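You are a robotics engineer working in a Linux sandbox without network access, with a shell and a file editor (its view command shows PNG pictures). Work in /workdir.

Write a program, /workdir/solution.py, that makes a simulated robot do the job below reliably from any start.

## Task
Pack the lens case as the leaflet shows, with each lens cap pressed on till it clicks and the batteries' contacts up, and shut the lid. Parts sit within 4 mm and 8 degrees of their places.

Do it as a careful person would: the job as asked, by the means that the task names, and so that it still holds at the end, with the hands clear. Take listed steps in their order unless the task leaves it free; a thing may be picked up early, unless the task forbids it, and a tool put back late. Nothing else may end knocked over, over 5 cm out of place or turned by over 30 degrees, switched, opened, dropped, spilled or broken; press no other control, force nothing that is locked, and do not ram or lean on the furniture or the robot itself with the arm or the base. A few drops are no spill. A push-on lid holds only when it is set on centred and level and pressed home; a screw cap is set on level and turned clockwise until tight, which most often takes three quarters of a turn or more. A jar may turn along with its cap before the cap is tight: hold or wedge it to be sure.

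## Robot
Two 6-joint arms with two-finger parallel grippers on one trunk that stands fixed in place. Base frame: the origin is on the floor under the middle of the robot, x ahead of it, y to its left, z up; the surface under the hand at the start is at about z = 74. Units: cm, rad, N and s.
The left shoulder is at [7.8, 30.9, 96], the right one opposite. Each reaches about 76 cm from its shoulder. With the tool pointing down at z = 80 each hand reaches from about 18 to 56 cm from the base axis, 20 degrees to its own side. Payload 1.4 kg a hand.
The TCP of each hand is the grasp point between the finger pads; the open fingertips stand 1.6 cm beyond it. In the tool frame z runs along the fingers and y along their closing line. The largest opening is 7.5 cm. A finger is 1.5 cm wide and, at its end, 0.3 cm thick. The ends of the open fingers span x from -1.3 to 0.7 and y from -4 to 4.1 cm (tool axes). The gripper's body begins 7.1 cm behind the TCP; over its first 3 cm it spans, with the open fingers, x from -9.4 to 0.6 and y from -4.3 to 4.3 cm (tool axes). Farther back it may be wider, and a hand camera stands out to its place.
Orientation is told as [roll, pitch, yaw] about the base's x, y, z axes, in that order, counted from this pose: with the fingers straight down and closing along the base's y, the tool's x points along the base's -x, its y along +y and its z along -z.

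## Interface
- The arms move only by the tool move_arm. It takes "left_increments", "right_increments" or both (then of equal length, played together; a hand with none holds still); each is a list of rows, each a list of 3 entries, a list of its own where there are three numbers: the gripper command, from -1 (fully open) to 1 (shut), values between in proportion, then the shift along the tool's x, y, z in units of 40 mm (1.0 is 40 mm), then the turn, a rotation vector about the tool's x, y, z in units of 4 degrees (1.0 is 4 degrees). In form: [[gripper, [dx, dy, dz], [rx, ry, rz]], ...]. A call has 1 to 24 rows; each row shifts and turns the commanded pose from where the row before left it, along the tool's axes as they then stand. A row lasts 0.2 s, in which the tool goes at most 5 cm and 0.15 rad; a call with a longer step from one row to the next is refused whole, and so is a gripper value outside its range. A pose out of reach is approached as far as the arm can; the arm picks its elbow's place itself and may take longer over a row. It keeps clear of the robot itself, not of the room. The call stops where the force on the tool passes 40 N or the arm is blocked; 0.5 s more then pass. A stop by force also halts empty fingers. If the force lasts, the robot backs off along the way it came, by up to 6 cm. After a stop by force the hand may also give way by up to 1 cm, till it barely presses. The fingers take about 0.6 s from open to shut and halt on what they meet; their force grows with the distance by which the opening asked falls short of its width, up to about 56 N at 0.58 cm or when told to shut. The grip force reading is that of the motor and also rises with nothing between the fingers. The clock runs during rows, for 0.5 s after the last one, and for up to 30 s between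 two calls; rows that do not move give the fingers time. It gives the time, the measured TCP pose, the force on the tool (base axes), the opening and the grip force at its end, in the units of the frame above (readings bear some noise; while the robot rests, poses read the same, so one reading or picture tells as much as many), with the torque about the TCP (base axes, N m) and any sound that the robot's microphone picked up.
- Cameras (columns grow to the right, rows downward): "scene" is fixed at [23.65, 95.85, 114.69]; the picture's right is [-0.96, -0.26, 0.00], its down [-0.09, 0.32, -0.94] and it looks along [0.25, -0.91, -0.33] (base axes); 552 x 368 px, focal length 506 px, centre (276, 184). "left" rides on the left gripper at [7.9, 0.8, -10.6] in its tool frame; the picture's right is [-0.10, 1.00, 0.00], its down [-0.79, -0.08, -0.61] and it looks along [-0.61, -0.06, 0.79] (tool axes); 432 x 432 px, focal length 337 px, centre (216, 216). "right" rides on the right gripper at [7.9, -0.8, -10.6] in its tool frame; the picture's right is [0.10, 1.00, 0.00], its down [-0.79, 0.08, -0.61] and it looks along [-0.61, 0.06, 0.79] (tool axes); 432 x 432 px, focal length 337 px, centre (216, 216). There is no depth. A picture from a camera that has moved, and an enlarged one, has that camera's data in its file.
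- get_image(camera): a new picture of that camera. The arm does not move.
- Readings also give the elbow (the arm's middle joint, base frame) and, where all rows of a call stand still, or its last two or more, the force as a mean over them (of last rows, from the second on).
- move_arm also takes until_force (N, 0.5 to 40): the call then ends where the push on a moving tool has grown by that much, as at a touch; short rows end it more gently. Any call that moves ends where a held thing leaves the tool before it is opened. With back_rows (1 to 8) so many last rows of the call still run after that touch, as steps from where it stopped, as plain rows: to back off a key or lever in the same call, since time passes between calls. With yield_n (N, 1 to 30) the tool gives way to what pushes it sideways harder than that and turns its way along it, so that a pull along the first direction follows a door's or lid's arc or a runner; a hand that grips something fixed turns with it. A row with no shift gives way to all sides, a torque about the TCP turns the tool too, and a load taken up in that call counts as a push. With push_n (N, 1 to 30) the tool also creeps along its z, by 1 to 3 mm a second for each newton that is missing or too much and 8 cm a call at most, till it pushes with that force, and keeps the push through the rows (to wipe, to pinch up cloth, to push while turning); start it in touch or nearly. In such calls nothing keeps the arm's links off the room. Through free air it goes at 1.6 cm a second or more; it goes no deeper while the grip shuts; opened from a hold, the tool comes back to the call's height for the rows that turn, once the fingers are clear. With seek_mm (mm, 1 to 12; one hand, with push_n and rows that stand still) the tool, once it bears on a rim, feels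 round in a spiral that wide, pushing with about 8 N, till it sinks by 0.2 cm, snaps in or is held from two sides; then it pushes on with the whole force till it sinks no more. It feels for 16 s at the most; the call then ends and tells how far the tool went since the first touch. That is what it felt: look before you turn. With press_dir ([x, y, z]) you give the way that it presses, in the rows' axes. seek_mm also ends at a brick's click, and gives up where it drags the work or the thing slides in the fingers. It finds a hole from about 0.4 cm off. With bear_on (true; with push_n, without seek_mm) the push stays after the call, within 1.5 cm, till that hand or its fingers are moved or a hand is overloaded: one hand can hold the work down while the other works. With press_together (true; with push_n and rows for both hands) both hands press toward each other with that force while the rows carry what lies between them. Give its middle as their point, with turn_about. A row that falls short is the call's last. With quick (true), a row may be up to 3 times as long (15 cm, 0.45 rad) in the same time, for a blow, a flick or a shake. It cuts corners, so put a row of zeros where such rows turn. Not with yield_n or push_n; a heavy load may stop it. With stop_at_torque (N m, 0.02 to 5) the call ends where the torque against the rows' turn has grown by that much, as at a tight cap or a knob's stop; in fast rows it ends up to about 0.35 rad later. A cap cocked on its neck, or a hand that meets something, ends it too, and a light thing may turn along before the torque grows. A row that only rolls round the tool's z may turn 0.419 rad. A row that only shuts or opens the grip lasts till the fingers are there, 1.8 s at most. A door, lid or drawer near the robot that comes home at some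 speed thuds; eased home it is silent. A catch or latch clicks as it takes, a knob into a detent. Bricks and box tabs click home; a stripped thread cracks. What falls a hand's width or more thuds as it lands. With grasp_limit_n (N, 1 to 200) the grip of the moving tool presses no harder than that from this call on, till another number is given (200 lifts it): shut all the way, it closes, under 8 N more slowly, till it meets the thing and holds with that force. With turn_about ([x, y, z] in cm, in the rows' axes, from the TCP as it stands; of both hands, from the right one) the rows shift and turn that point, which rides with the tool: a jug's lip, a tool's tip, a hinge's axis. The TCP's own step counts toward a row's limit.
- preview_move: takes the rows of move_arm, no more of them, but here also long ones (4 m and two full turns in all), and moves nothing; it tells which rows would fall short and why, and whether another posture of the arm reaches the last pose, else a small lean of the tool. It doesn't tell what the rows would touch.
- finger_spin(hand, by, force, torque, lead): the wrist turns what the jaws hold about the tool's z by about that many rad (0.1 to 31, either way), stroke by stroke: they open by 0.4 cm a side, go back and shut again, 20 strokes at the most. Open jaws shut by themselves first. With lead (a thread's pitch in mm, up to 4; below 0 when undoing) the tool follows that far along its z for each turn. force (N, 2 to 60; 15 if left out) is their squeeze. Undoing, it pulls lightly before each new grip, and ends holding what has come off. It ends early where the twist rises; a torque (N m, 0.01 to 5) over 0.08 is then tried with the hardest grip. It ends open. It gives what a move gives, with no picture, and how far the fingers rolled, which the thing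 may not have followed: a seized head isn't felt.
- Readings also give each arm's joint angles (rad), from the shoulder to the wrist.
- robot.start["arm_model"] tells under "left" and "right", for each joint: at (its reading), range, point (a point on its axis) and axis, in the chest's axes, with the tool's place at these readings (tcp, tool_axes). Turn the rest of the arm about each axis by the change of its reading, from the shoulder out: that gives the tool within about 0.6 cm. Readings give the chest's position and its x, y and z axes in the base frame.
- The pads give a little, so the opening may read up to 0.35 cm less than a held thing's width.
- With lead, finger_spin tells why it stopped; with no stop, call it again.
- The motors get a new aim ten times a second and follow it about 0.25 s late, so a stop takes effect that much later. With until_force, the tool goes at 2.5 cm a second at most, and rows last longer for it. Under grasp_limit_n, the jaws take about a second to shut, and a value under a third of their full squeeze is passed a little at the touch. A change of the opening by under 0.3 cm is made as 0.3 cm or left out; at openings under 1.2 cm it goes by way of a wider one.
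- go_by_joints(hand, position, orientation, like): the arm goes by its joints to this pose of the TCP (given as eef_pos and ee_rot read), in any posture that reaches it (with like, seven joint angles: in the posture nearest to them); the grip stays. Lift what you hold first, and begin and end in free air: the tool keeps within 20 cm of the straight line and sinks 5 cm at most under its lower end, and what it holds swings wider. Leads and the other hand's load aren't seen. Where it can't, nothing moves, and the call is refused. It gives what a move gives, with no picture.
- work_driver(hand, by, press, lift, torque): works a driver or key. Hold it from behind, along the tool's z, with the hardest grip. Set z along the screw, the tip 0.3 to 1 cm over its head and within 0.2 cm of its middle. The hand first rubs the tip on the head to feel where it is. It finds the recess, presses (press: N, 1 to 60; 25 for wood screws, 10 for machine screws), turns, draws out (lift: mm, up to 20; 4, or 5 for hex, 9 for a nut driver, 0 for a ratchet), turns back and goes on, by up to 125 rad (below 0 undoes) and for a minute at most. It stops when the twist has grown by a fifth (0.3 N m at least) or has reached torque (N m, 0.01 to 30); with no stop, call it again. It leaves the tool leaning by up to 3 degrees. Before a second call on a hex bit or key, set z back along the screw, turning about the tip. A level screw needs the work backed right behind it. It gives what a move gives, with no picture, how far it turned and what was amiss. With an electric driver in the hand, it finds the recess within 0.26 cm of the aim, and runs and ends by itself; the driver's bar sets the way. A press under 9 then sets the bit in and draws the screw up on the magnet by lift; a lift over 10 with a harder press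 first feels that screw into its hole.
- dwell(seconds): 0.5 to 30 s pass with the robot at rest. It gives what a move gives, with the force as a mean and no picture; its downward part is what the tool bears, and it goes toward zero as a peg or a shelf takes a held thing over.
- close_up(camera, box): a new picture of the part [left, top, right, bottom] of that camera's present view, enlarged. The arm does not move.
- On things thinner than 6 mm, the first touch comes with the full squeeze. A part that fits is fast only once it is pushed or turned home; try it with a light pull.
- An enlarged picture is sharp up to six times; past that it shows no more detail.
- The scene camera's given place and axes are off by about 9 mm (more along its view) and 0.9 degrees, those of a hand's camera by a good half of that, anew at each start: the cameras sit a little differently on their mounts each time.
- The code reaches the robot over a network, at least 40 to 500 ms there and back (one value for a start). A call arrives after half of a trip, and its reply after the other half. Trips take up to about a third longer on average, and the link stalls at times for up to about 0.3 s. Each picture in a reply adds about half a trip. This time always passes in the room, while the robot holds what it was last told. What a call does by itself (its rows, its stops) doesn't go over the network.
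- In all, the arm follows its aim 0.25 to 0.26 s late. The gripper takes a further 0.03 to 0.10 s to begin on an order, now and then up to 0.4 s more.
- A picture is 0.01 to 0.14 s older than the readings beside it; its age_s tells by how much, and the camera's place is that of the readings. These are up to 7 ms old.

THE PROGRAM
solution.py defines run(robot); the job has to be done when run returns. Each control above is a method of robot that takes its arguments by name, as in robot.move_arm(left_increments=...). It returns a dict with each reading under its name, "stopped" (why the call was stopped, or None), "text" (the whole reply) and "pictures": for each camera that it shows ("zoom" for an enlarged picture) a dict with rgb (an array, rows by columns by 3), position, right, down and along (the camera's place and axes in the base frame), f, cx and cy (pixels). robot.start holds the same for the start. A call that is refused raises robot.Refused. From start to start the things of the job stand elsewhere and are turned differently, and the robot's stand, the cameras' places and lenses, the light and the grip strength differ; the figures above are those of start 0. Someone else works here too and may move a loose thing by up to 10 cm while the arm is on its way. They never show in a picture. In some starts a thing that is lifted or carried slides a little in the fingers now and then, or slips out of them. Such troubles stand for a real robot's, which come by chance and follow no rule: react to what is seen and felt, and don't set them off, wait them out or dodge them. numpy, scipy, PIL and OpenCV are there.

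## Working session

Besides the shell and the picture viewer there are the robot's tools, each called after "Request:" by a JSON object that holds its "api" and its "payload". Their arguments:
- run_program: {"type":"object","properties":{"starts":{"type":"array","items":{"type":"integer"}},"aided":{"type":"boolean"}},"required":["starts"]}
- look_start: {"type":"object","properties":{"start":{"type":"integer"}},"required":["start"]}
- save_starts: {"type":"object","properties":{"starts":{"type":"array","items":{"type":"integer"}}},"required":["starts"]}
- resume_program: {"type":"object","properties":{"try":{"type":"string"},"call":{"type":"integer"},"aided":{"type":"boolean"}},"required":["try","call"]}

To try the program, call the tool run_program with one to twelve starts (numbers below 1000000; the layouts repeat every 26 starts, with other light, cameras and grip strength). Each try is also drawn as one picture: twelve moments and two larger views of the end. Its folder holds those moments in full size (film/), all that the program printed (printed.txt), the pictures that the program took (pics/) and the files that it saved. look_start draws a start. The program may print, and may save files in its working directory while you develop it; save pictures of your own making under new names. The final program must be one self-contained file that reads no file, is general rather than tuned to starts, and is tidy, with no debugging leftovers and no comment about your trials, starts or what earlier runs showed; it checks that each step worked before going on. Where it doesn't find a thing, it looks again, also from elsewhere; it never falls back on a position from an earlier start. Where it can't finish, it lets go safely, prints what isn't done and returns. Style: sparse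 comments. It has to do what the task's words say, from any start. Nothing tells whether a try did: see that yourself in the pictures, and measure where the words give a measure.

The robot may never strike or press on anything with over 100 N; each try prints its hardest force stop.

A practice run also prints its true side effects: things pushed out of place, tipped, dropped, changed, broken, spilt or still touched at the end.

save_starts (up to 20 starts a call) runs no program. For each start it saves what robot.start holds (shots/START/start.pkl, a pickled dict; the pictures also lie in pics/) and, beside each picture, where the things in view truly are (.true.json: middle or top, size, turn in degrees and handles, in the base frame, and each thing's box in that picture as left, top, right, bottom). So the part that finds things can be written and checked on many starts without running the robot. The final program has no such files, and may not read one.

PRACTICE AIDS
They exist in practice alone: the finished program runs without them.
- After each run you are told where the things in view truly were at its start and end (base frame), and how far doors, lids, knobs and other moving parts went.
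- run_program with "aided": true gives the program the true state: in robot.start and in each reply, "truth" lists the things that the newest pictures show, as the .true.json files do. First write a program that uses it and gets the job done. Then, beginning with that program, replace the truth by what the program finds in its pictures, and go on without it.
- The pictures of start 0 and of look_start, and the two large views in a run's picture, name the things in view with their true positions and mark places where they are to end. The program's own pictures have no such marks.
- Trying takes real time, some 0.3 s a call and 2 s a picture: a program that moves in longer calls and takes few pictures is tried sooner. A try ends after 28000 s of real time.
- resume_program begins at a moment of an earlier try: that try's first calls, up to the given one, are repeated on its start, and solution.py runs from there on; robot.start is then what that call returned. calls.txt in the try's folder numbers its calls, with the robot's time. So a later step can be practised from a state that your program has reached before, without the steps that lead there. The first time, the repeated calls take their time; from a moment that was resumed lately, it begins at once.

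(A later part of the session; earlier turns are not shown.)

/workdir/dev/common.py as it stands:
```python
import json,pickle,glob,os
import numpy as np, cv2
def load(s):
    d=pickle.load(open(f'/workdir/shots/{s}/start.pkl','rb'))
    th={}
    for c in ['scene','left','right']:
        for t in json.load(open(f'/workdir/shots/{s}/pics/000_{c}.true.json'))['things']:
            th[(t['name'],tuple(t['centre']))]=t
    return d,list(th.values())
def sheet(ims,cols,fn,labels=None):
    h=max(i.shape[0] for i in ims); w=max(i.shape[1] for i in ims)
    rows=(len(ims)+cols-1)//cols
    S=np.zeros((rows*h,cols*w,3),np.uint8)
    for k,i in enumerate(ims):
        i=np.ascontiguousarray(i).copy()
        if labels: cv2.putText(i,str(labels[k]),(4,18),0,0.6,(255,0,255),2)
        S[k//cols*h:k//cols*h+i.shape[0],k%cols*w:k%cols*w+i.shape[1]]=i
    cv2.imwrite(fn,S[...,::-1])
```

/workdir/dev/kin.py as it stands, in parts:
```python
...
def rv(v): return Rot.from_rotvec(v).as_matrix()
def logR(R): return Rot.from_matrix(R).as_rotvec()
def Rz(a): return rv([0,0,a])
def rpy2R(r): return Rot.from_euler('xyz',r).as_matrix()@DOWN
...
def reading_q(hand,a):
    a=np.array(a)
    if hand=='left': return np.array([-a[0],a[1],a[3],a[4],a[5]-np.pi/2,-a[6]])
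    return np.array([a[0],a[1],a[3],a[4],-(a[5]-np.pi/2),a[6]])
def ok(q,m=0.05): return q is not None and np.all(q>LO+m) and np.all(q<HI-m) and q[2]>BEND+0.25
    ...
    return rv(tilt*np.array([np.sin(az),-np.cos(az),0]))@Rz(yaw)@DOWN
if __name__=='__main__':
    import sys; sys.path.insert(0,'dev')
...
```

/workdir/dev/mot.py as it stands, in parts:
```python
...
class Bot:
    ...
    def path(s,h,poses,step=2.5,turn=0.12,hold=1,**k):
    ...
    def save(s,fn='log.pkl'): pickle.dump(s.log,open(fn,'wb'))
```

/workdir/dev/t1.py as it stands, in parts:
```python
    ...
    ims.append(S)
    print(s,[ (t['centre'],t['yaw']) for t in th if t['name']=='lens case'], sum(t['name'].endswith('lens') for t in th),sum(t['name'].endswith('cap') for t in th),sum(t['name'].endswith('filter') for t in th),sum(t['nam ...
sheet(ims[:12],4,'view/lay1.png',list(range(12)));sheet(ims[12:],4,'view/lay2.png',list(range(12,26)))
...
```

View /workdir/view/a.png

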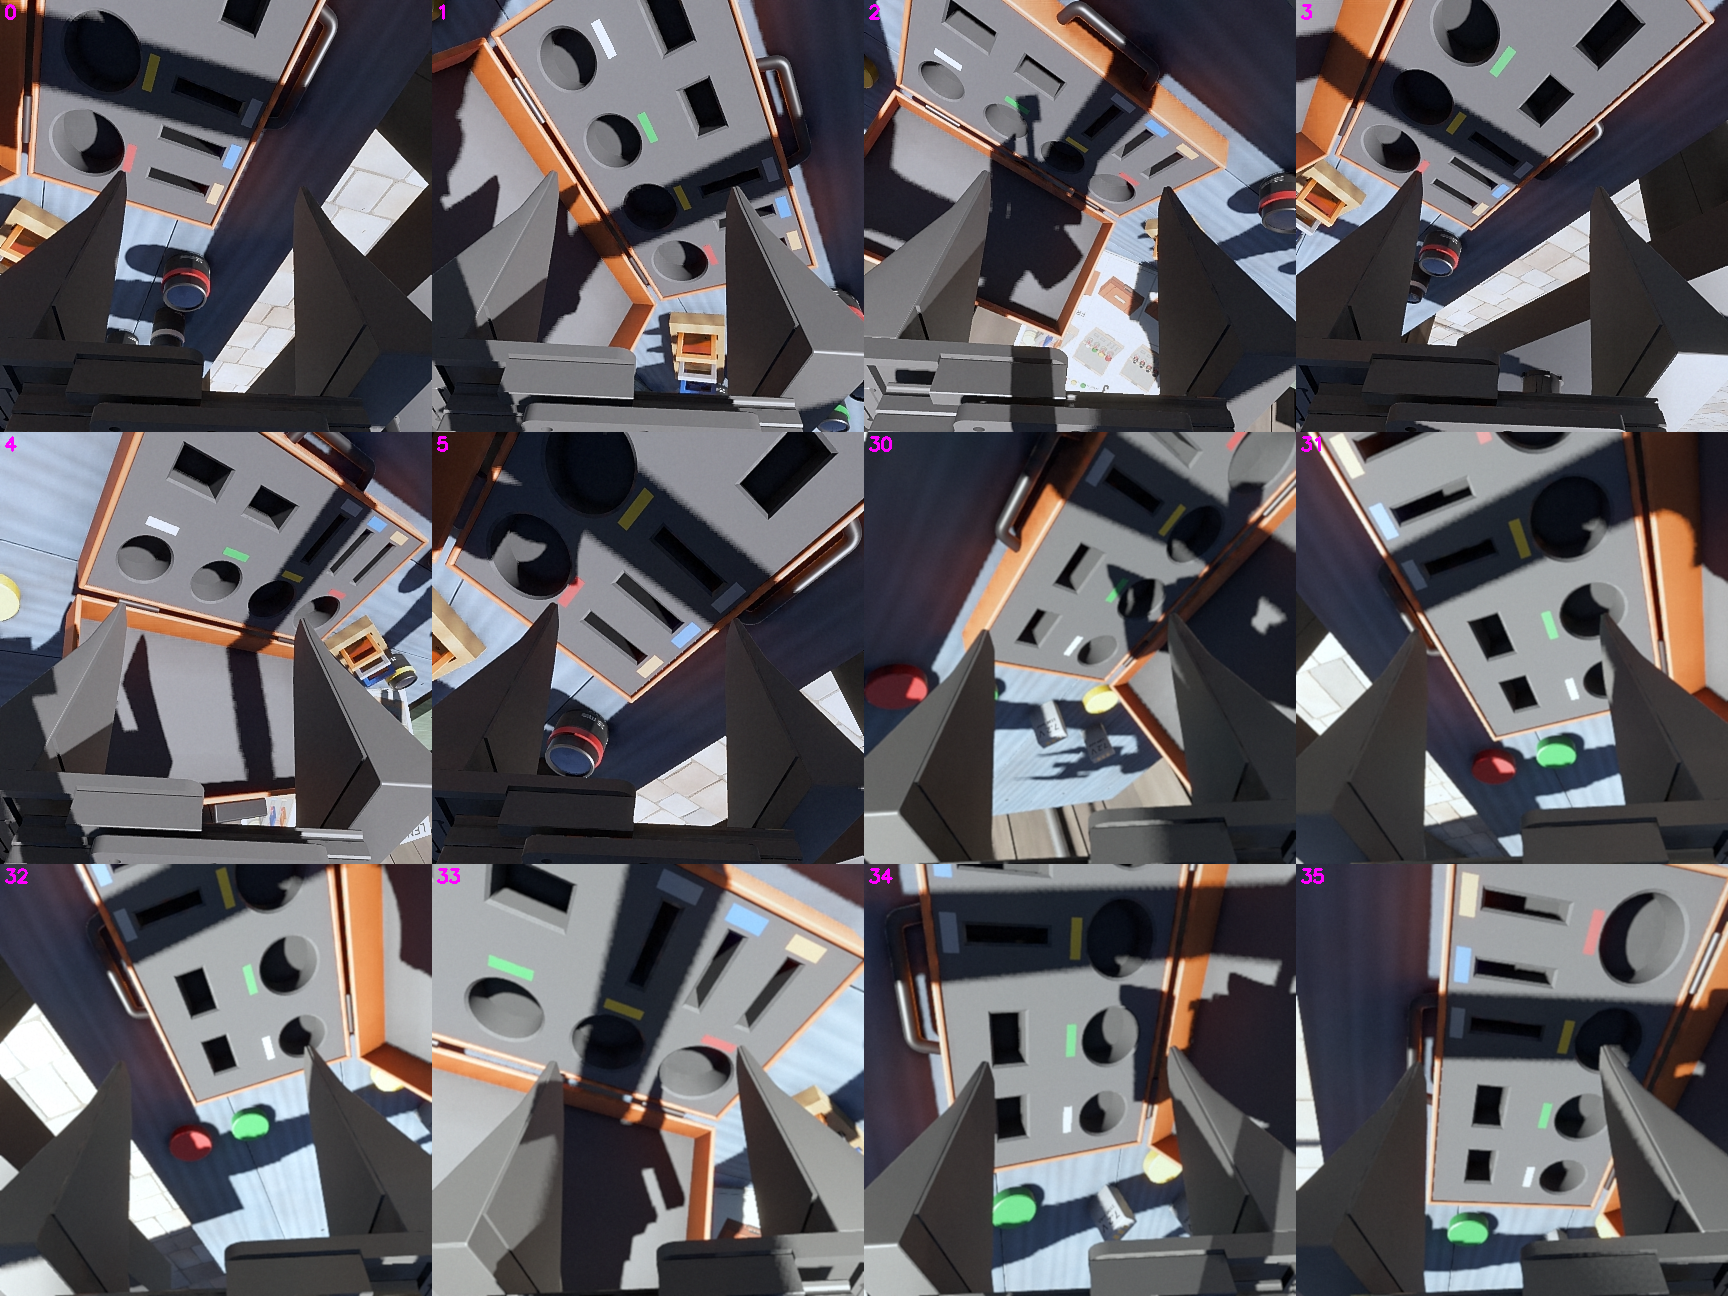

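```bash
cd /workdir; sed -i 's/a\[5\]-np.pi\/2,-a\[6\]/-(a[5]-np.pi\/2),-a[6]/; s/a\[4\],-(a\[5\]-np.pi\/2),a\[6\]/a[4],a[5]-np.pi\/2,a[6]/' dev/kin.py; python3 dev/kin.py | head -4
cat >> dev/common.py <<'E'
def camR(p):
    R=np.array([p['right'],p['down'],p['along']],float).T
    u,_,v=np.linalg.svd(R); return u@v
def proj(p,X,R=None,t=None):
    R=camR(p) if R is None else R; t=np.array(p['position']) if t is None else t
    c=(np.asarray(X)-t)@R
    return c[...,:2]/c[...,2:]*p['f']+[p['cx'],p['cy']]
def loadpic(fn):
    p=json.load(open(fn.replace('.png','.json'))); p['rgb']=cv2.imread(fn)[...,::-1].copy(); return p
def rect(p,c,yaw,z,ext=(18,13),s=20,R=None,t=None):
    u,v=np.meshgrid(np.arange(-ext[0]*s,ext[0]*s)/s,-np.arange(-ext[1]*s,ext[1]*s)/s)
    X=np.stack([c[0]+u*np.cos(yaw)-v*np.sin(yaw),c[1]+u*np.sin(yaw)+v*np.cos(yaw),u*0+z],-1)
    m=(proj(p,X,R,t)-0.5).astype(np.float32)
    return cv2.remap(p['rgb'],m[...,0],m[...,1],cv2.INTER_CUBIC)
E
python3 - <<'E'
import sys; sys.path.insert(0,'dev')
from common import *
L=pickle.load(open('runs/006_start22/log.pkl','rb'))
def grid(i):
    for x in range(-15,16,5): cv2.line(i,(360+x*20,0),(360+x*20,520),(0,255,255),1)
    for y in range(-10,11,5): cv2.line(i,(0,260-y*20),(720,260-y*20),(0,255,255),1)
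    return i
ims=[grid(rect(loadpic('runs/004_start17/pics/005_zoom.png'),(47.9,6.6),np.radians(13),77.8))]
for k in [1,4,5,31,35]: ims.append(grid(rect(L[k]['pic'],(38.1,0),-np.pi/2,77.8)))
sheet(ims,2,'view/a.png')
E
```

```text
left [-0.02  0.05 -0.02] [ 0.0009 -0.0001  0.002 ] [-0.002  0.    -0.001  0.001  0.001  0.   ]
right [ 0.02  0.02 -0.01] [-0.001  -0.0003  0.    ] [-0.001 -0.001  0.001 -0.    -0.001 -0.001]
left [-0.04  0.02 -0.03] [-0.0008  0.0002  0.002 ] [-0.002  0.001 -0.002  0.001 -0.001 -0.   ]
right [-0.01 -0.01 -0.02] [-0.0012 -0.0004  0.002 ] [-0.001 -0.    -0.001  0.    -0.001  0.001]
```

View /workdir/view/a.png

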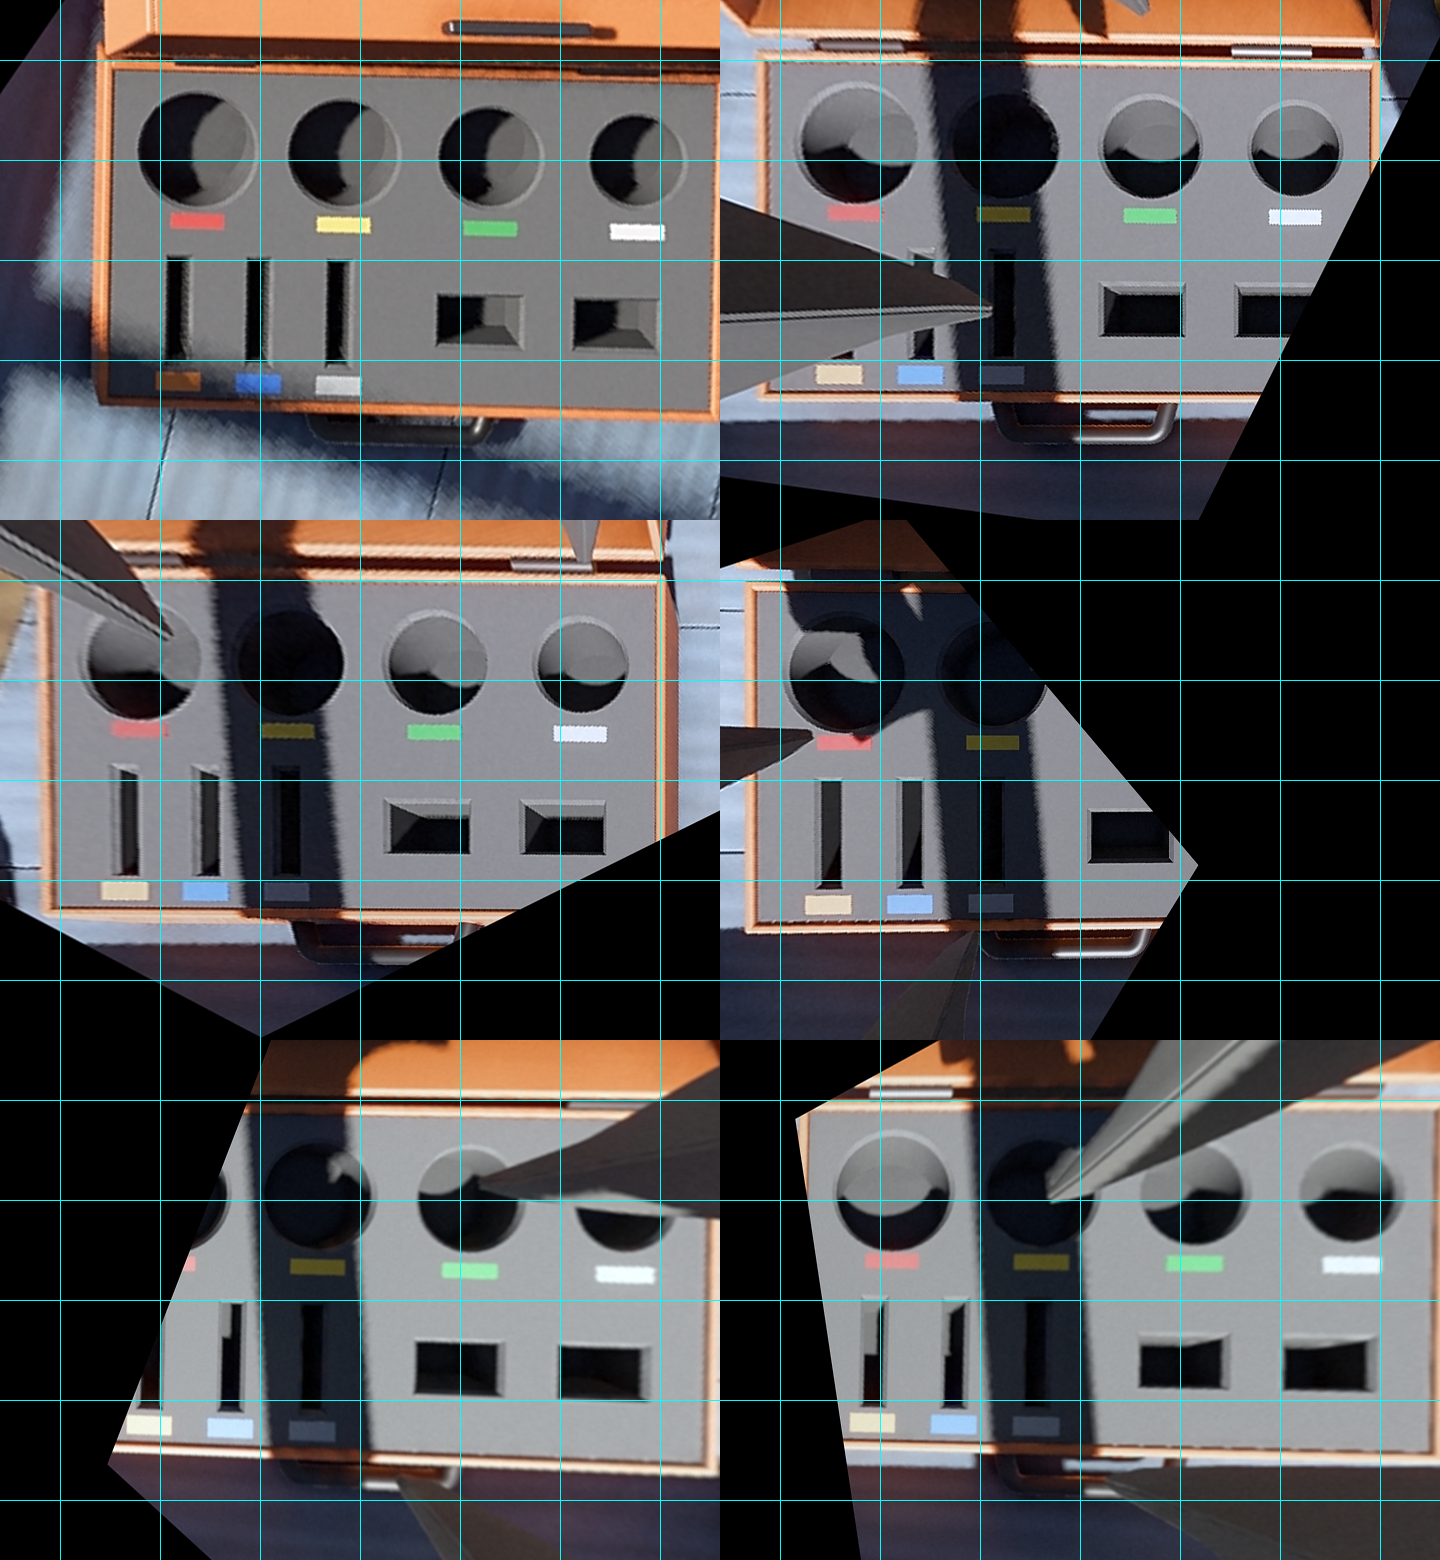

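```bash
cd /workdir; cat > dev/ba.py <<'E'
import sys; sys.path.insert(0,'dev')
from common import *
from kin import *
from scipy.optimize import least_squares
from scipy.sparse import lil_matrix
from scipy.ndimage import map_coordinates
names=['wl_u0','wl_du','wl_v','wl_dv','wl_w','wl_h','sl_u0','sl_du','sl_v','sl_w','sl_h','in_u','in_v0','in_v1','in_z','out_v0','out_v1','out_z']
D0=np.array([-10.5,7.3,0.55,0,2.6,0.7,-11.4,4.05,-7.4,2.2,0.9,15.1,-8.2,8.2,0,-8.6,8.6,0.])
COL=np.array([[1,-.2,-.2],[1,.8,-.4],[-.3,1,.1],[1,1,1],[1,.5,-.2],[0,.4,1],[1,1,1],[1,.1,-.5]],float)
def seg(a,b,n,m=0.12):
    a,b=np.array(a,float),np.array(b,float);L=np.linalg.norm(b-a);t=(b-a)/L
    return a+np.linspace(m,L-m,n)[:,None]*t,np.tile(t,(n,1))
def model(D):
    d=dict(zip(names,D));X=[];T=[];C=[]
    def box(u0,u1,v0,v1,z,nu,nv,c,flip=1):
        P=[(u0,v0,z),(u1,v0,z),(u1,v1,z),(u0,v1,z)]
        for i in range(4):
            x,t=seg(P[i],P[(i+1)%4],nv if i%2 else nu,0.2);X.append(x);T.append(t*flip);C.extend([c]*len(x))
    for i in range(4):
        u=d['wl_u0']+i*d['wl_du'];v=d['wl_v']+i*d['wl_dv'];box(u-d['wl_w']/2,u+d['wl_w']/2,v-d['wl_h']/2,v+d['wl_h']/2,0,8,3,i)
    for i in range(3):
        u=d['sl_u0']+i*d['sl_du'];v=d['sl_v'];box(u-d['sl_w']/2,u+d['sl_w']/2,v-d['sl_h']/2,v+d['sl_h']/2,0,7,3,4+i)
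    box(-d['in_u'],d['in_u'],d['in_v0'],d['in_v1'],d['in_z'],40,24,7,-1)
    return np.vstack(X),np.vstack(T),np.array(C)
def logim(rgb): return cv2.GaussianBlur(np.log(rgb.astype(np.float32)+12),(0,0),0.7)
def edges(p,Lg,R,t,X,T,C,rng):
    a=proj(p,X,R,t);n=np.cross([0,0,1],T);b=proj(p,X+0.01*T,R,t)-a;b/=np.linalg.norm(b,axis=1)[:,None]
    N=np.c_[-b[:,1],b[:,0]];N*=np.sign(((proj(p,X+0.01*n,R,t)-a)*N).sum(1))[:,None]
    s=np.arange(-rng,rng+.01,0.5);P=(a[:,None]+s[None,:,None]*N[:,None]-0.5).astype(np.float32)
    V=cv2.remap(Lg,P[...,0],P[...,1],cv2.INTER_LINEAR,borderValue=(np.nan,)*3)
    c=COL[C]/np.linalg.norm(COL[C],axis=1)[:,None]
    G=V[:,2:]-V[:,:-2];g=np.nan_to_num((G*c[:,None]).sum(2));mag=np.nan_to_num(np.linalg.norm(G,axis=2))
    g2=np.where(g>0.6*mag,g,0)
    k=g2[:,1:-1].argmax(1)+1;i=np.arange(len(k));y0,y1,y2=g[i,k-1],g[i,k],g[i,k+1]
    good=(g2[i,k]>0.06)&(y1>=y0)&(y1>=y2)&(((X-t)@R)[:,2]>3)
    off=s[k+1]+0.25*(y0-y2)/np.minimum(y0-2*y1+y2,-1e-6)
    return a+off[:,None]*N,N,good
def fitview(p,R,t,M,rngs=(6,4,3,2,2)):
    X,T,C=M;Lg=logim(p['rgb']);R0,t0=R,t
    for rng in rngs:
        E,N,g=edges(p,Lg,R,t,X,T,C,rng)
        f=lambda x:np.r_[((proj(p,X[g],R0@rv(x[:3]),t0+x[3:])-E[g])*N[g]).sum(1),x[:3]*3,x[3:]*.1]
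        r=least_squares(f,np.r_[logR(R0.T@R),t-t0],loss='cauchy',f_scale=rng/5);R,t=R0@rv(r.x[:3]),t0+r.x[3:]
    return R,t,E,N,g,r.fun[:-6]
def coarse(p,R,t,M):
    X,T,C=M;s=6;best=(-1,)
    for a in np.radians(np.arange(-6,6.1,1)):
        Ra=Rz(a);im=logim(rect(p,(0,0),0,0,(22,15),s,Ra@R,Ra@t));val=cv2.erode((im.min(2)>2.6).astype(np.uint8),np.ones((5,5)))
        gx=cv2.Sobel(im,cv2.CV_32F,1,0)/8;gy=-cv2.Sobel(im,cv2.CV_32F,0,1)/8
        sc=np.zeros((49,49));n=np.cross([0,0,1],T);c=COL[C]/np.linalg.norm(COL[C],axis=1)[:,None]
        for x,nn,cc in zip(X,n,c):
            u=int(round((22+x[0])*s));v=int(round((15-x[1])*s));sl=np.s_[v-24:v+25,u-24:u+25]
            sc+=np.clip((gx[sl]*nn[0]+gy[sl]*nn[1])@cc,-.08,.08)*val[sl]
        k=np.unravel_index(sc.argmax(),sc.shape)
        if sc.max()>best[0]: best=(sc.max(),Ra@R,Ra@t-[(k[1]-24)/s,-(k[0]-24)/s,0])
    return best[1:]
def caseframe(truth):
    c=[t for t in truth if t['name']=='lens case'][0];Rc=Rz(np.radians(c['yaw']));return Rc,np.array(c['centre'][:2]+[77.8])+Rc@[0,1.4,0]
if __name__=='__main__':
    L=pickle.load(open(sys.argv[1]+'/log.pkl','rb'));Rc,oc=caseframe(sum([l['truth'] for l in L],[]))
    D=D0.copy();M=model(D);V=[]
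    for l in L:
        p=l['pic'];R,t=coarse(p,Rc.T@camR(p),Rc.T@(p['position']-oc),M);V.append([p,R,t])
    for it in range(3):
        M=model(D);obs=[]
        for v in V:
            R,t,E,N,g,res=fitview(*v,M,(6,4,3,2) if it==0 else (3,2));v[1:]=R,t;obs.append((E,N,g))
        free=[i for i,n in enumerate(names) if n not in('in_u','in_v1') and not n.startswith('out')]
        def f(x):
            d=D.copy();d[free]=x[:len(free)];X=model(d)[0];o=[];y=x[len(free)+4:].reshape(-1,6)
            for i,((p,R,t),(E,N,g),z) in enumerate(zip(V,obs,y)):
                k1,df=x[len(free)+2*(i>=30):][:2]
                a=(proj(p,X[g],R@rv(z[:3]),t+z[3:])-216)/p['f'];a=a*(1+df+k1*(a**2).sum(1)[:,None])*p['f']+216
                o.append(((a-E[g])*N[g]).sum(1))
            return np.concatenate(o)
        n=[o[2].sum() for o in obs];S=lil_matrix((sum(n),len(free)+4+6*len(V)));S[:,:len(free)+4]=1
        for i,(a,b) in enumerate(zip(np.cumsum([0]+n),np.cumsum(n))):S[a:b,len(free)+4+6*i:len(free)+10+6*i]=1
        from scipy.optimize._numdiff import approx_derivative
        x=np.r_[D[free],np.zeros(4+6*len(V))]
        for k in range(5):
            r=f(x);J=approx_derivative(f,x,sparsity=S).toarray();w=1/(1+(r/.4)**2);x-=np.linalg.solve(J.T@(J*w[:,None])+1e-6*np.eye(len(x)),J.T@(w*r))
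        D[free]=x[:len(free)];print({k:round(float(v),3) for k,v in zip(names,D)},x[len(free):len(free)+4].round(4),np.median(np.abs(r)))
    pickle.dump((V,D,[o[2].sum() for o in obs]),open(sys.argv[1]+'/ba.pkl','wb'))
    ims=[]
    for k in [0,1,2,4,5,31]:
        p,R,t=V[k];im=rect(p,(0,0),0,0,(17,11),24,R,t)
        for x in model(D)[0]: cv2.circle(im,(int((17+x[0])*24*16),int((11-x[1])*24*16)),12,(0,255,255),-1,16,4)
        ims.append(im)
    sheet(ims,2,'view/a.png');print(n)
E
time python3 dev/ba.py runs/006_start22
python3 - <<'E'
import sys; sys.path.insert(0,'dev')
from common import *
for s in (0,26,52): print([(t['centre'],t.get('yaw')) for t in load(s)[1][:4]],load(s)[0]['left_eef_pos'])
E
```

```text
{'wl_u0': -10.757, 'wl_du': 7.349, 'wl_v': 0.646, 'wl_dv': -0.001, 'wl_w': 2.675, 'wl_h': 0.775, 'sl_u0': -11.58, 'sl_du': 4.038, 'sl_v': -7.445, 'sl_w': 2.264, 'sl_h': 0.955, 'in_u': 15.1, 'in_v0': -8.28, 'in_v1': 8.2, 'in_z': 0.02, 'out_v0': -8.6, 'out_v1': 8.6, 'out_z': 0.0} [ 0.0007 -0.0014  0.0001  0.0021] 0.13788949051489566
{'wl_u0': -10.789, 'wl_du': 7.354, 'wl_v': 0.657, 'wl_dv': 0.0, 'wl_w': 2.684, 'wl_h': 0.782, 'sl_u0': -11.593, 'sl_du': 4.031, 'sl_v': -7.446, 'sl_w': 2.265, 'sl_h': 0.956, 'in_u': 15.1, 'in_v0': -8.292, 'in_v1': 8.2, 'in_z': 0.018, 'out_v0': -8.6, 'out_v1': 8.6, 'out_z': 0.0} [ 0.     -0.0002  0.0007  0.001 ] 0.13791810089008982
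{'wl_u0': -10.794, 'wl_du': 7.353, 'wl_v': 0.664, 'wl_dv': 0.004, 'wl_w': 2.685, 'wl_h': 0.782, 'sl_u0': -11.594, 'sl_du': 4.029, 'sl_v': -7.437, 'sl_w': 2.263, 'sl_h': 0.955, 'in_u': 15.1, 'in_v0': -8.288, 'in_v1': 8.2, 'in_z': 0.015, 'out_v0': -8.6, 'out_v1': 8.6, 'out_z': 0.0} [ 0.0005 -0.0004  0.0016  0.0014] 0.13924255759863619
[np.int64(134), np.int64(176), np.int64(207), np.int64(133), np.int64(189), np.int64(147), np.int64(145), np.int64(198), np.int64(165), np.int64(150), np.int64(186), np.int64(158), np.int64(155), np.int64(142), np.int64(143), np.int64(151), np.int64(158), np.int64(173), np.int64(148), np.int64(119), np.int64(132), np.int64(160), np.int64(172), np.int64(154), np.int64(152), np.int64(169), np.int64(163), np.int64(184), np.int64(184), np.int64(175), np.int64(148), np.int64(150), np.int64(113), np.int64(156), np.int64(133), np.int64(179), np.int64(92), np.int64(180), np.int64(166), np.int64(127), np.int64(171), np.int64(169), np.int64(172), np.int64(178), np.int64(158), np.int64(178), np.int64(168), np.int64(163), np.int64(155), np.int64(109), np.int64(164), np.int64(157), np.int64(168), np.int64(202), np.int64(122), np.int64(109), np.int64(157), np.int64(200), np.int64(140), np.int64(103)]
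[([34.4, -3.1, 75.9], -90.0), ([36.9, 20.3, 76.4], 43.0), ([46.4, 35.8, 76.6], 146.0), ([58.6, 9.1, 76.7], 87.0)] [28.49, 42.89, 100.08]
[([34.4, -3.1, 75.9], -90.0), ([36.9, 20.3, 76.4], 43.0), ([46.4, 35.8, 76.6], 146.0), ([58.6, 9.1, 76.7], 87.0)] [28.38, 42.84, 96.58]
[([34.4, -3.1, 75.9], -90.0), ([36.9, 20.3, 76.4], 43.0), ([46.4, 35.8, 76.6], 146.0), ([58.6, 9.1, 76.7], 87.0)] [28.52, 43.07, 96.62]
real	0m37.396s
user	0m35.692s
sys	0m3.854s
```

View /workdir/view/a.png

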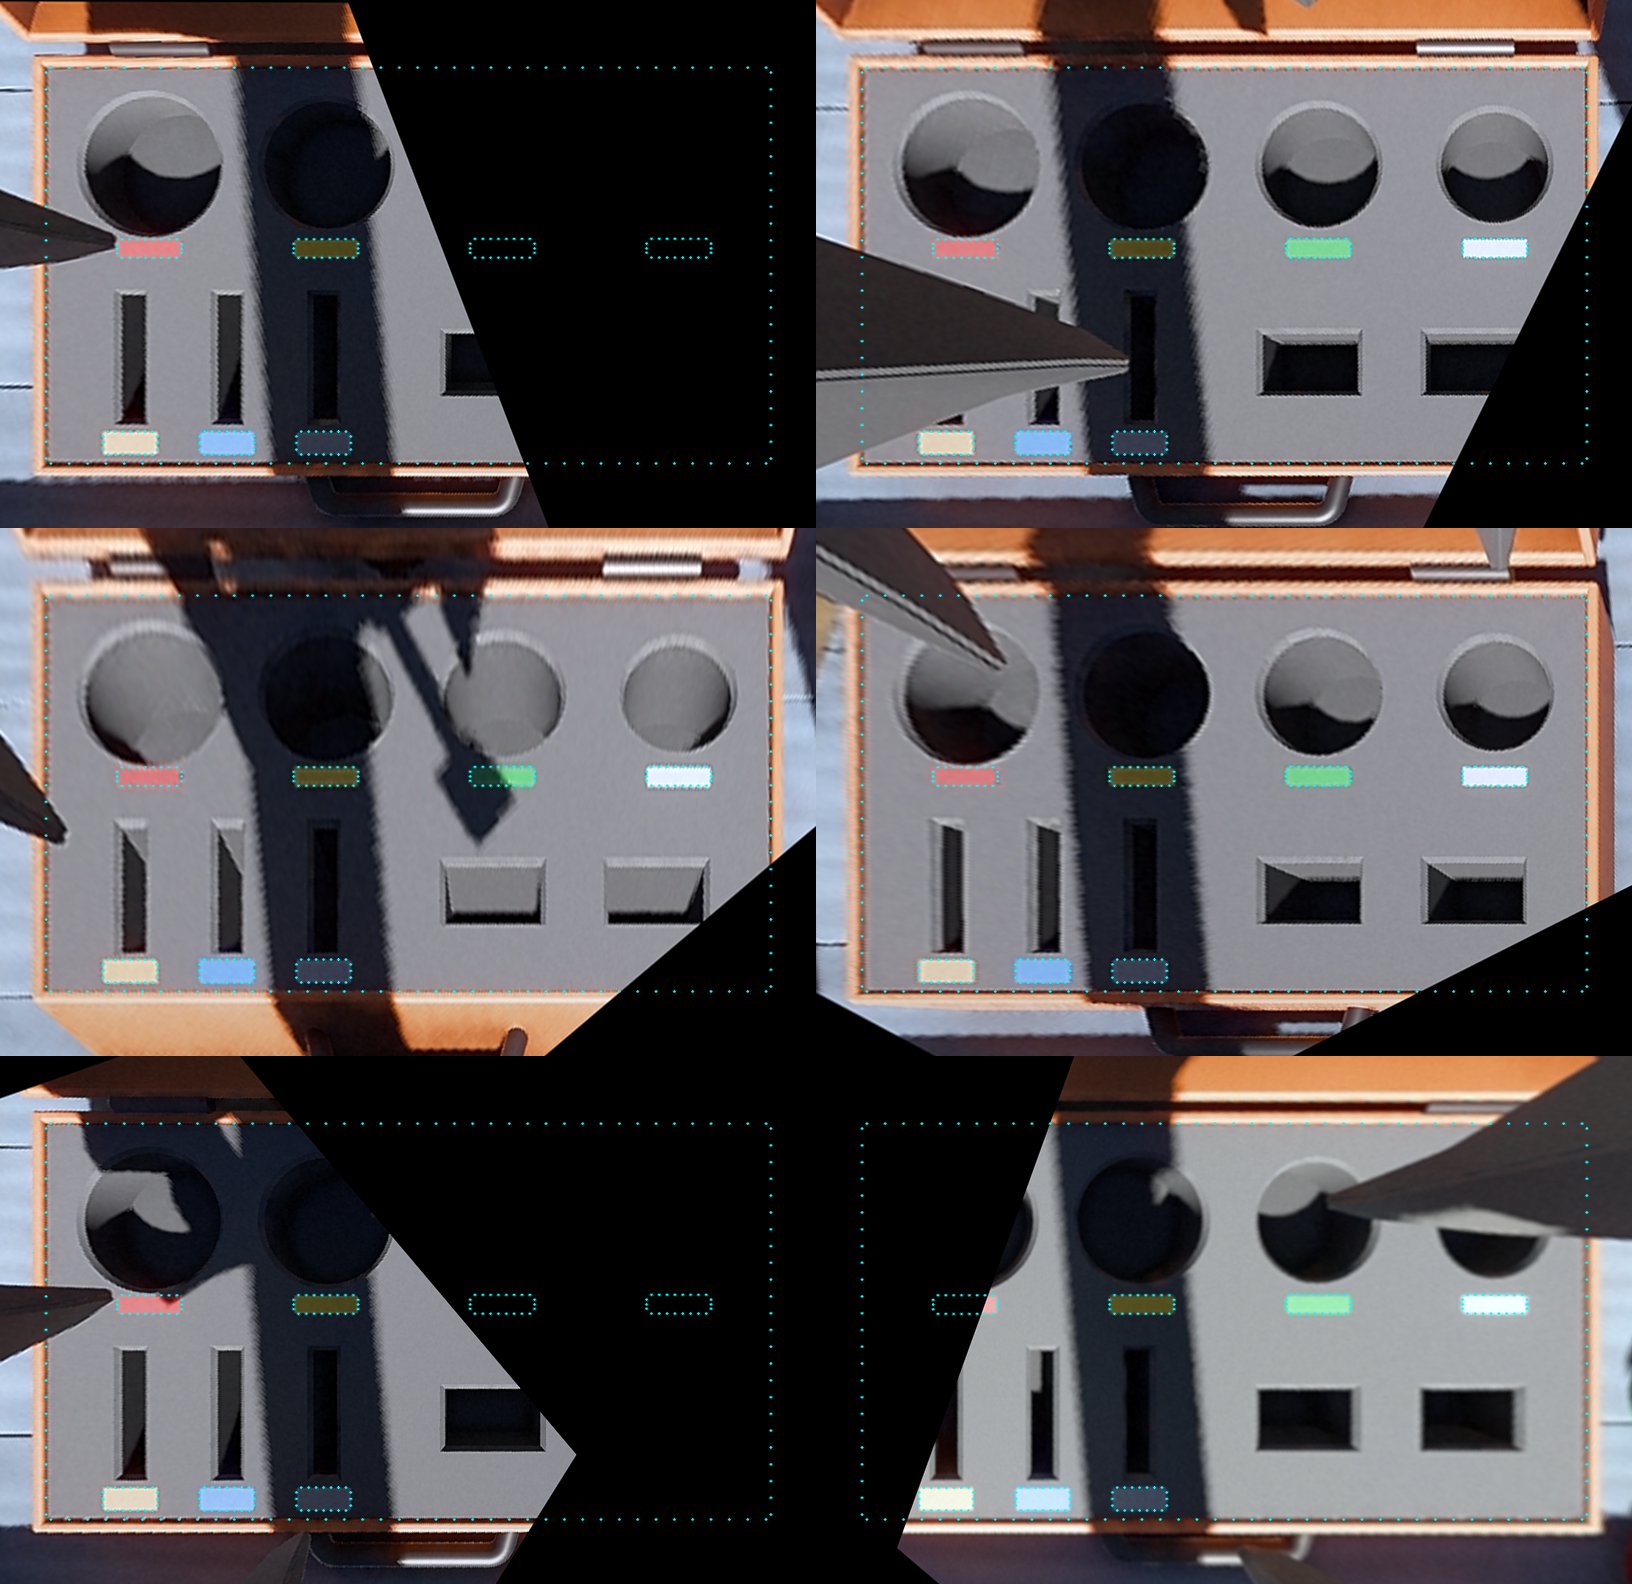

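```bash
cd /workdir; cat > dev/t2.py <<'E'
import sys; sys.path.insert(0,'dev')
from ba import *
np.set_printoptions(precision=2,suppress=True,linewidth=170)
V,D,n=pickle.load(open('runs/006_start22/ba.pkl','rb'))
L=pickle.load(open('runs/006_start22/log.pkl','rb'));Rc,oc=caseframe(sum([l['truth'] for l in L],[]))
s=50;st=[]
for p,R,t in V[:30]:
    q=dict(p);im=p['rgb'].copy();im[im==0]=1
    cv2.fillPoly(im,[np.array([[0,290],[120,165],[135,170],[135,335],[290,335],[290,180],[310,180],[432,310],[432,432],[0,432]])],0);q['rgb']=im
    r=rect(q,(0,0),0,0,(17,12),s,R,t);v=cv2.erode((r.max(2)>0).astype(np.uint8),np.ones((15,15)))
    st.append(np.where(v[...,None]>0,np.log(r+8.),np.nan).astype(np.float16))
m=np.stack([np.nanmean(np.stack([x[...,c] for x in st]).astype(np.float32),0) for c in range(3)],-1)
im=np.clip((np.nan_to_num(m)-2.4)/3.1*255,0,255).astype(np.uint8);np.save('view/ortho.npy',m)
cv2.imwrite('view/a.png',im[...,::-1])
for k in list(range(12))+list(range(30,42)):
    p,R,t=V[k];h=L[k]['cam'];rd=L[k]['read'];P,Q=np.array(rd[h+'_eef_pos']),rpy2R(rd[h+'_ee_rot'])
    Rt=Rc@R@camR(p).T;Pt=Rc@t+oc+Rt@(P-p['position'])
    print(h,reading_q(h,rd[h+'_joint angles']),'dp',Pt-P,'dw',np.degrees(logR(Rt)),'tool dp',Q.T@(Pt-P),'dw',Q.T@np.degrees(logR(Rt)))
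E
python3 dev/t2.py 2>/dev/null
```

```text
right [ 0.93  0.84  0.84  1.45 -0.   -0.91] dp [ 0.14 -0.63  0.22] dw [-1.51 -0.11 -0.2 ] tool dp [ 0.64  0.04 -0.23] dw [-0.3   1.49  0.19]
right [ 0.78  0.67  1.11  1.35  0.16 -0.22] dp [-0.14 -0.25  0.38] dw [-1.03  0.44  0.25] tool dp [ 0.3  -0.08 -0.36] dw [ 0.19  1.05 -0.42]
right [1.18 0.23 1.7  1.01 0.44 0.62] dp [-0.22 -0.46  0.  ] dw [-1.37 -0.11  0.07] tool dp [ 0.4  -0.31 -0.11] dw [ 1.08  0.48 -0.69]
right [ 0.65  0.41  1.44  1.17 -0.19 -1.47] dp [ 0.07 -0.56  0.38] dw [-1.21  0.28  0.18] tool dp [ 0.42  0.19 -0.49] dw [-0.91  0.85 -0.1 ]
right [ 0.36  0.26  1.71  0.95 -0.3  -0.03] dp [-0.3  -0.26  0.46] dw [-0.68  0.53  0.25] tool dp [ 0.27  0.03 -0.55] dw [ 0.36  0.81 -0.11]
right [ 0.99  0.72  1.29  0.99  0.12 -1.19] dp [ 0.17 -0.75  0.17] dw [-1.5  -0.01 -0.03] tool dp [ 0.72  0.25 -0.18] dw [-0.83  1.23 -0.23]
right [ 0.82  0.51  1.42  1.2  -0.06 -1.3 ] dp [ 0.12 -0.55  0.34] dw [-1.24 -0.03  0.27] tool dp [ 0.51  0.19 -0.37] dw [-0.63  1.07 -0.22]
right [ 0.29  0.27  1.71  1.09 -0.49 -0.34] dp [-0.21 -0.39  0.48] dw [-0.59  0.67  0.29] tool dp [ 0.27  0.05 -0.59] dw [0.03 0.93 0.1 ]
right [ 0.89  0.91  0.98  1.33  0.25 -1.03] dp [ 0.22 -0.5   0.3 ] dw [-0.88 -0.11 -0.07] tool dp [ 0.6  -0.05 -0.15] dw [-0.2   0.87 -0.03]
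right [ 0.76  0.32  1.67  0.77 -0.11 -1.13] dp [-0.07 -0.61  0.07] dw [-1.32  0.39  0.25] tool dp [ 0.5   0.22 -0.29] dw [-0.89  1.01 -0.35]
right [0.78 0.02 2.13 0.56 0.17 0.38] dp [-0.21 -0.51  0.12] dw [-0.91  0.42  0.17] tool dp [ 0.28 -0.4  -0.28] dw [ 0.56  0.71 -0.46]
right [ 0.59  0.56  1.18  1.43 -0.03 -0.18] dp [-0.09 -0.19  0.49] dw [-0.78  0.18  0.16] tool dp [ 0.21 -0.05 -0.49] dw [ 0.43  0.68 -0.12]
left [-1.1   0.44  1.56  0.96 -0.34 -0.17] dp [ 0.18  0.76 -0.47] dw [ 2.05 -0.35  1.49] tool dp [0.6  0.47 0.51] dw [-1.8   1.71 -0.61]
left [-0.78  0.74  1.12  1.28 -0.    1.06] dp [ 0.28  0.77 -0.27] dw [ 1.98 -0.31  1.25] tool dp [0.82 0.07 0.27] dw [ 0.23  1.99 -1.25]
left [-0.9   0.69  0.99  1.38 -0.05  0.92] dp [ 0.23  0.75 -0.34] dw [ 2.21 -0.45  1.39] tool dp [0.79 0.01 0.34] dw [ 0.07  2.38 -1.17]
left [-0.66  0.5   1.58  0.93 -0.1  -1.14] dp [-0.18  0.36 -0.45] dw [1.78 0.89 1.31] tool dp [0.06 0.43 0.41] dw [-2.16 -0.11 -1.  ]
left [-0.99  0.77  1.13  1.19 -0.36  0.42] dp [ 0.5   0.96 -0.23] dw [ 1.9  -0.51  1.62] tool dp [0.83 0.52 0.53] dw [-0.69  2.26 -0.98]
left [-0.82  0.6   1.4   1.16 -0.12  0.5 ] dp [ 0.14  0.8  -0.2 ] dw [ 2.17 -0.22  1.24] tool dp [0.73 0.31 0.28] dw [-0.67  2.15 -1.09]
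left [-0.76  0.72  1.19  1.11  0.2   0.34] dp [ 0.    0.75 -0.5 ] dw [2.47 0.19 1.35] tool dp [0.74 0.4  0.31] dw [-1.21  2.07 -1.47]
left [-0.66  0.28  1.68  0.98  0.01 -1.33] dp [-0.18  0.27 -0.47] dw [1.63 1.03 1.37] tool dp [-0.01  0.41  0.39] dw [-1.96 -0.46 -1.24]
left [-0.76  0.72  1.22  1.33 -0.22 -0.89] dp [ 0.03  0.58 -0.29] dw [1.8  0.24 1.61] tool dp [-0.07  0.5   0.42] dw [-1.96  0.36 -1.38]
left [-0.95  0.65  1.38  1.15 -0.21  0.96] dp [ 0.47  0.94 -0.21] dw [ 1.91 -0.82  1.42] tool dp [0.98 0.09 0.42] dw [ 0.14  2.2  -1.22]
left [-0.71  0.5   1.28  1.38 -0.07 -0.81] dp [-0.16  0.41 -0.26] dw [1.87 0.53 1.35] tool dp [0.13 0.41 0.28] dw [-1.97  0.42 -1.25]
left [-0.82  0.49  1.63  0.89 -0.13  0.48] dp [ 0.2   0.97 -0.35] dw [ 2.1  -0.01  1.7 ] tool dp [0.9  0.39 0.37] dw [-0.68  2.28 -1.27]
```

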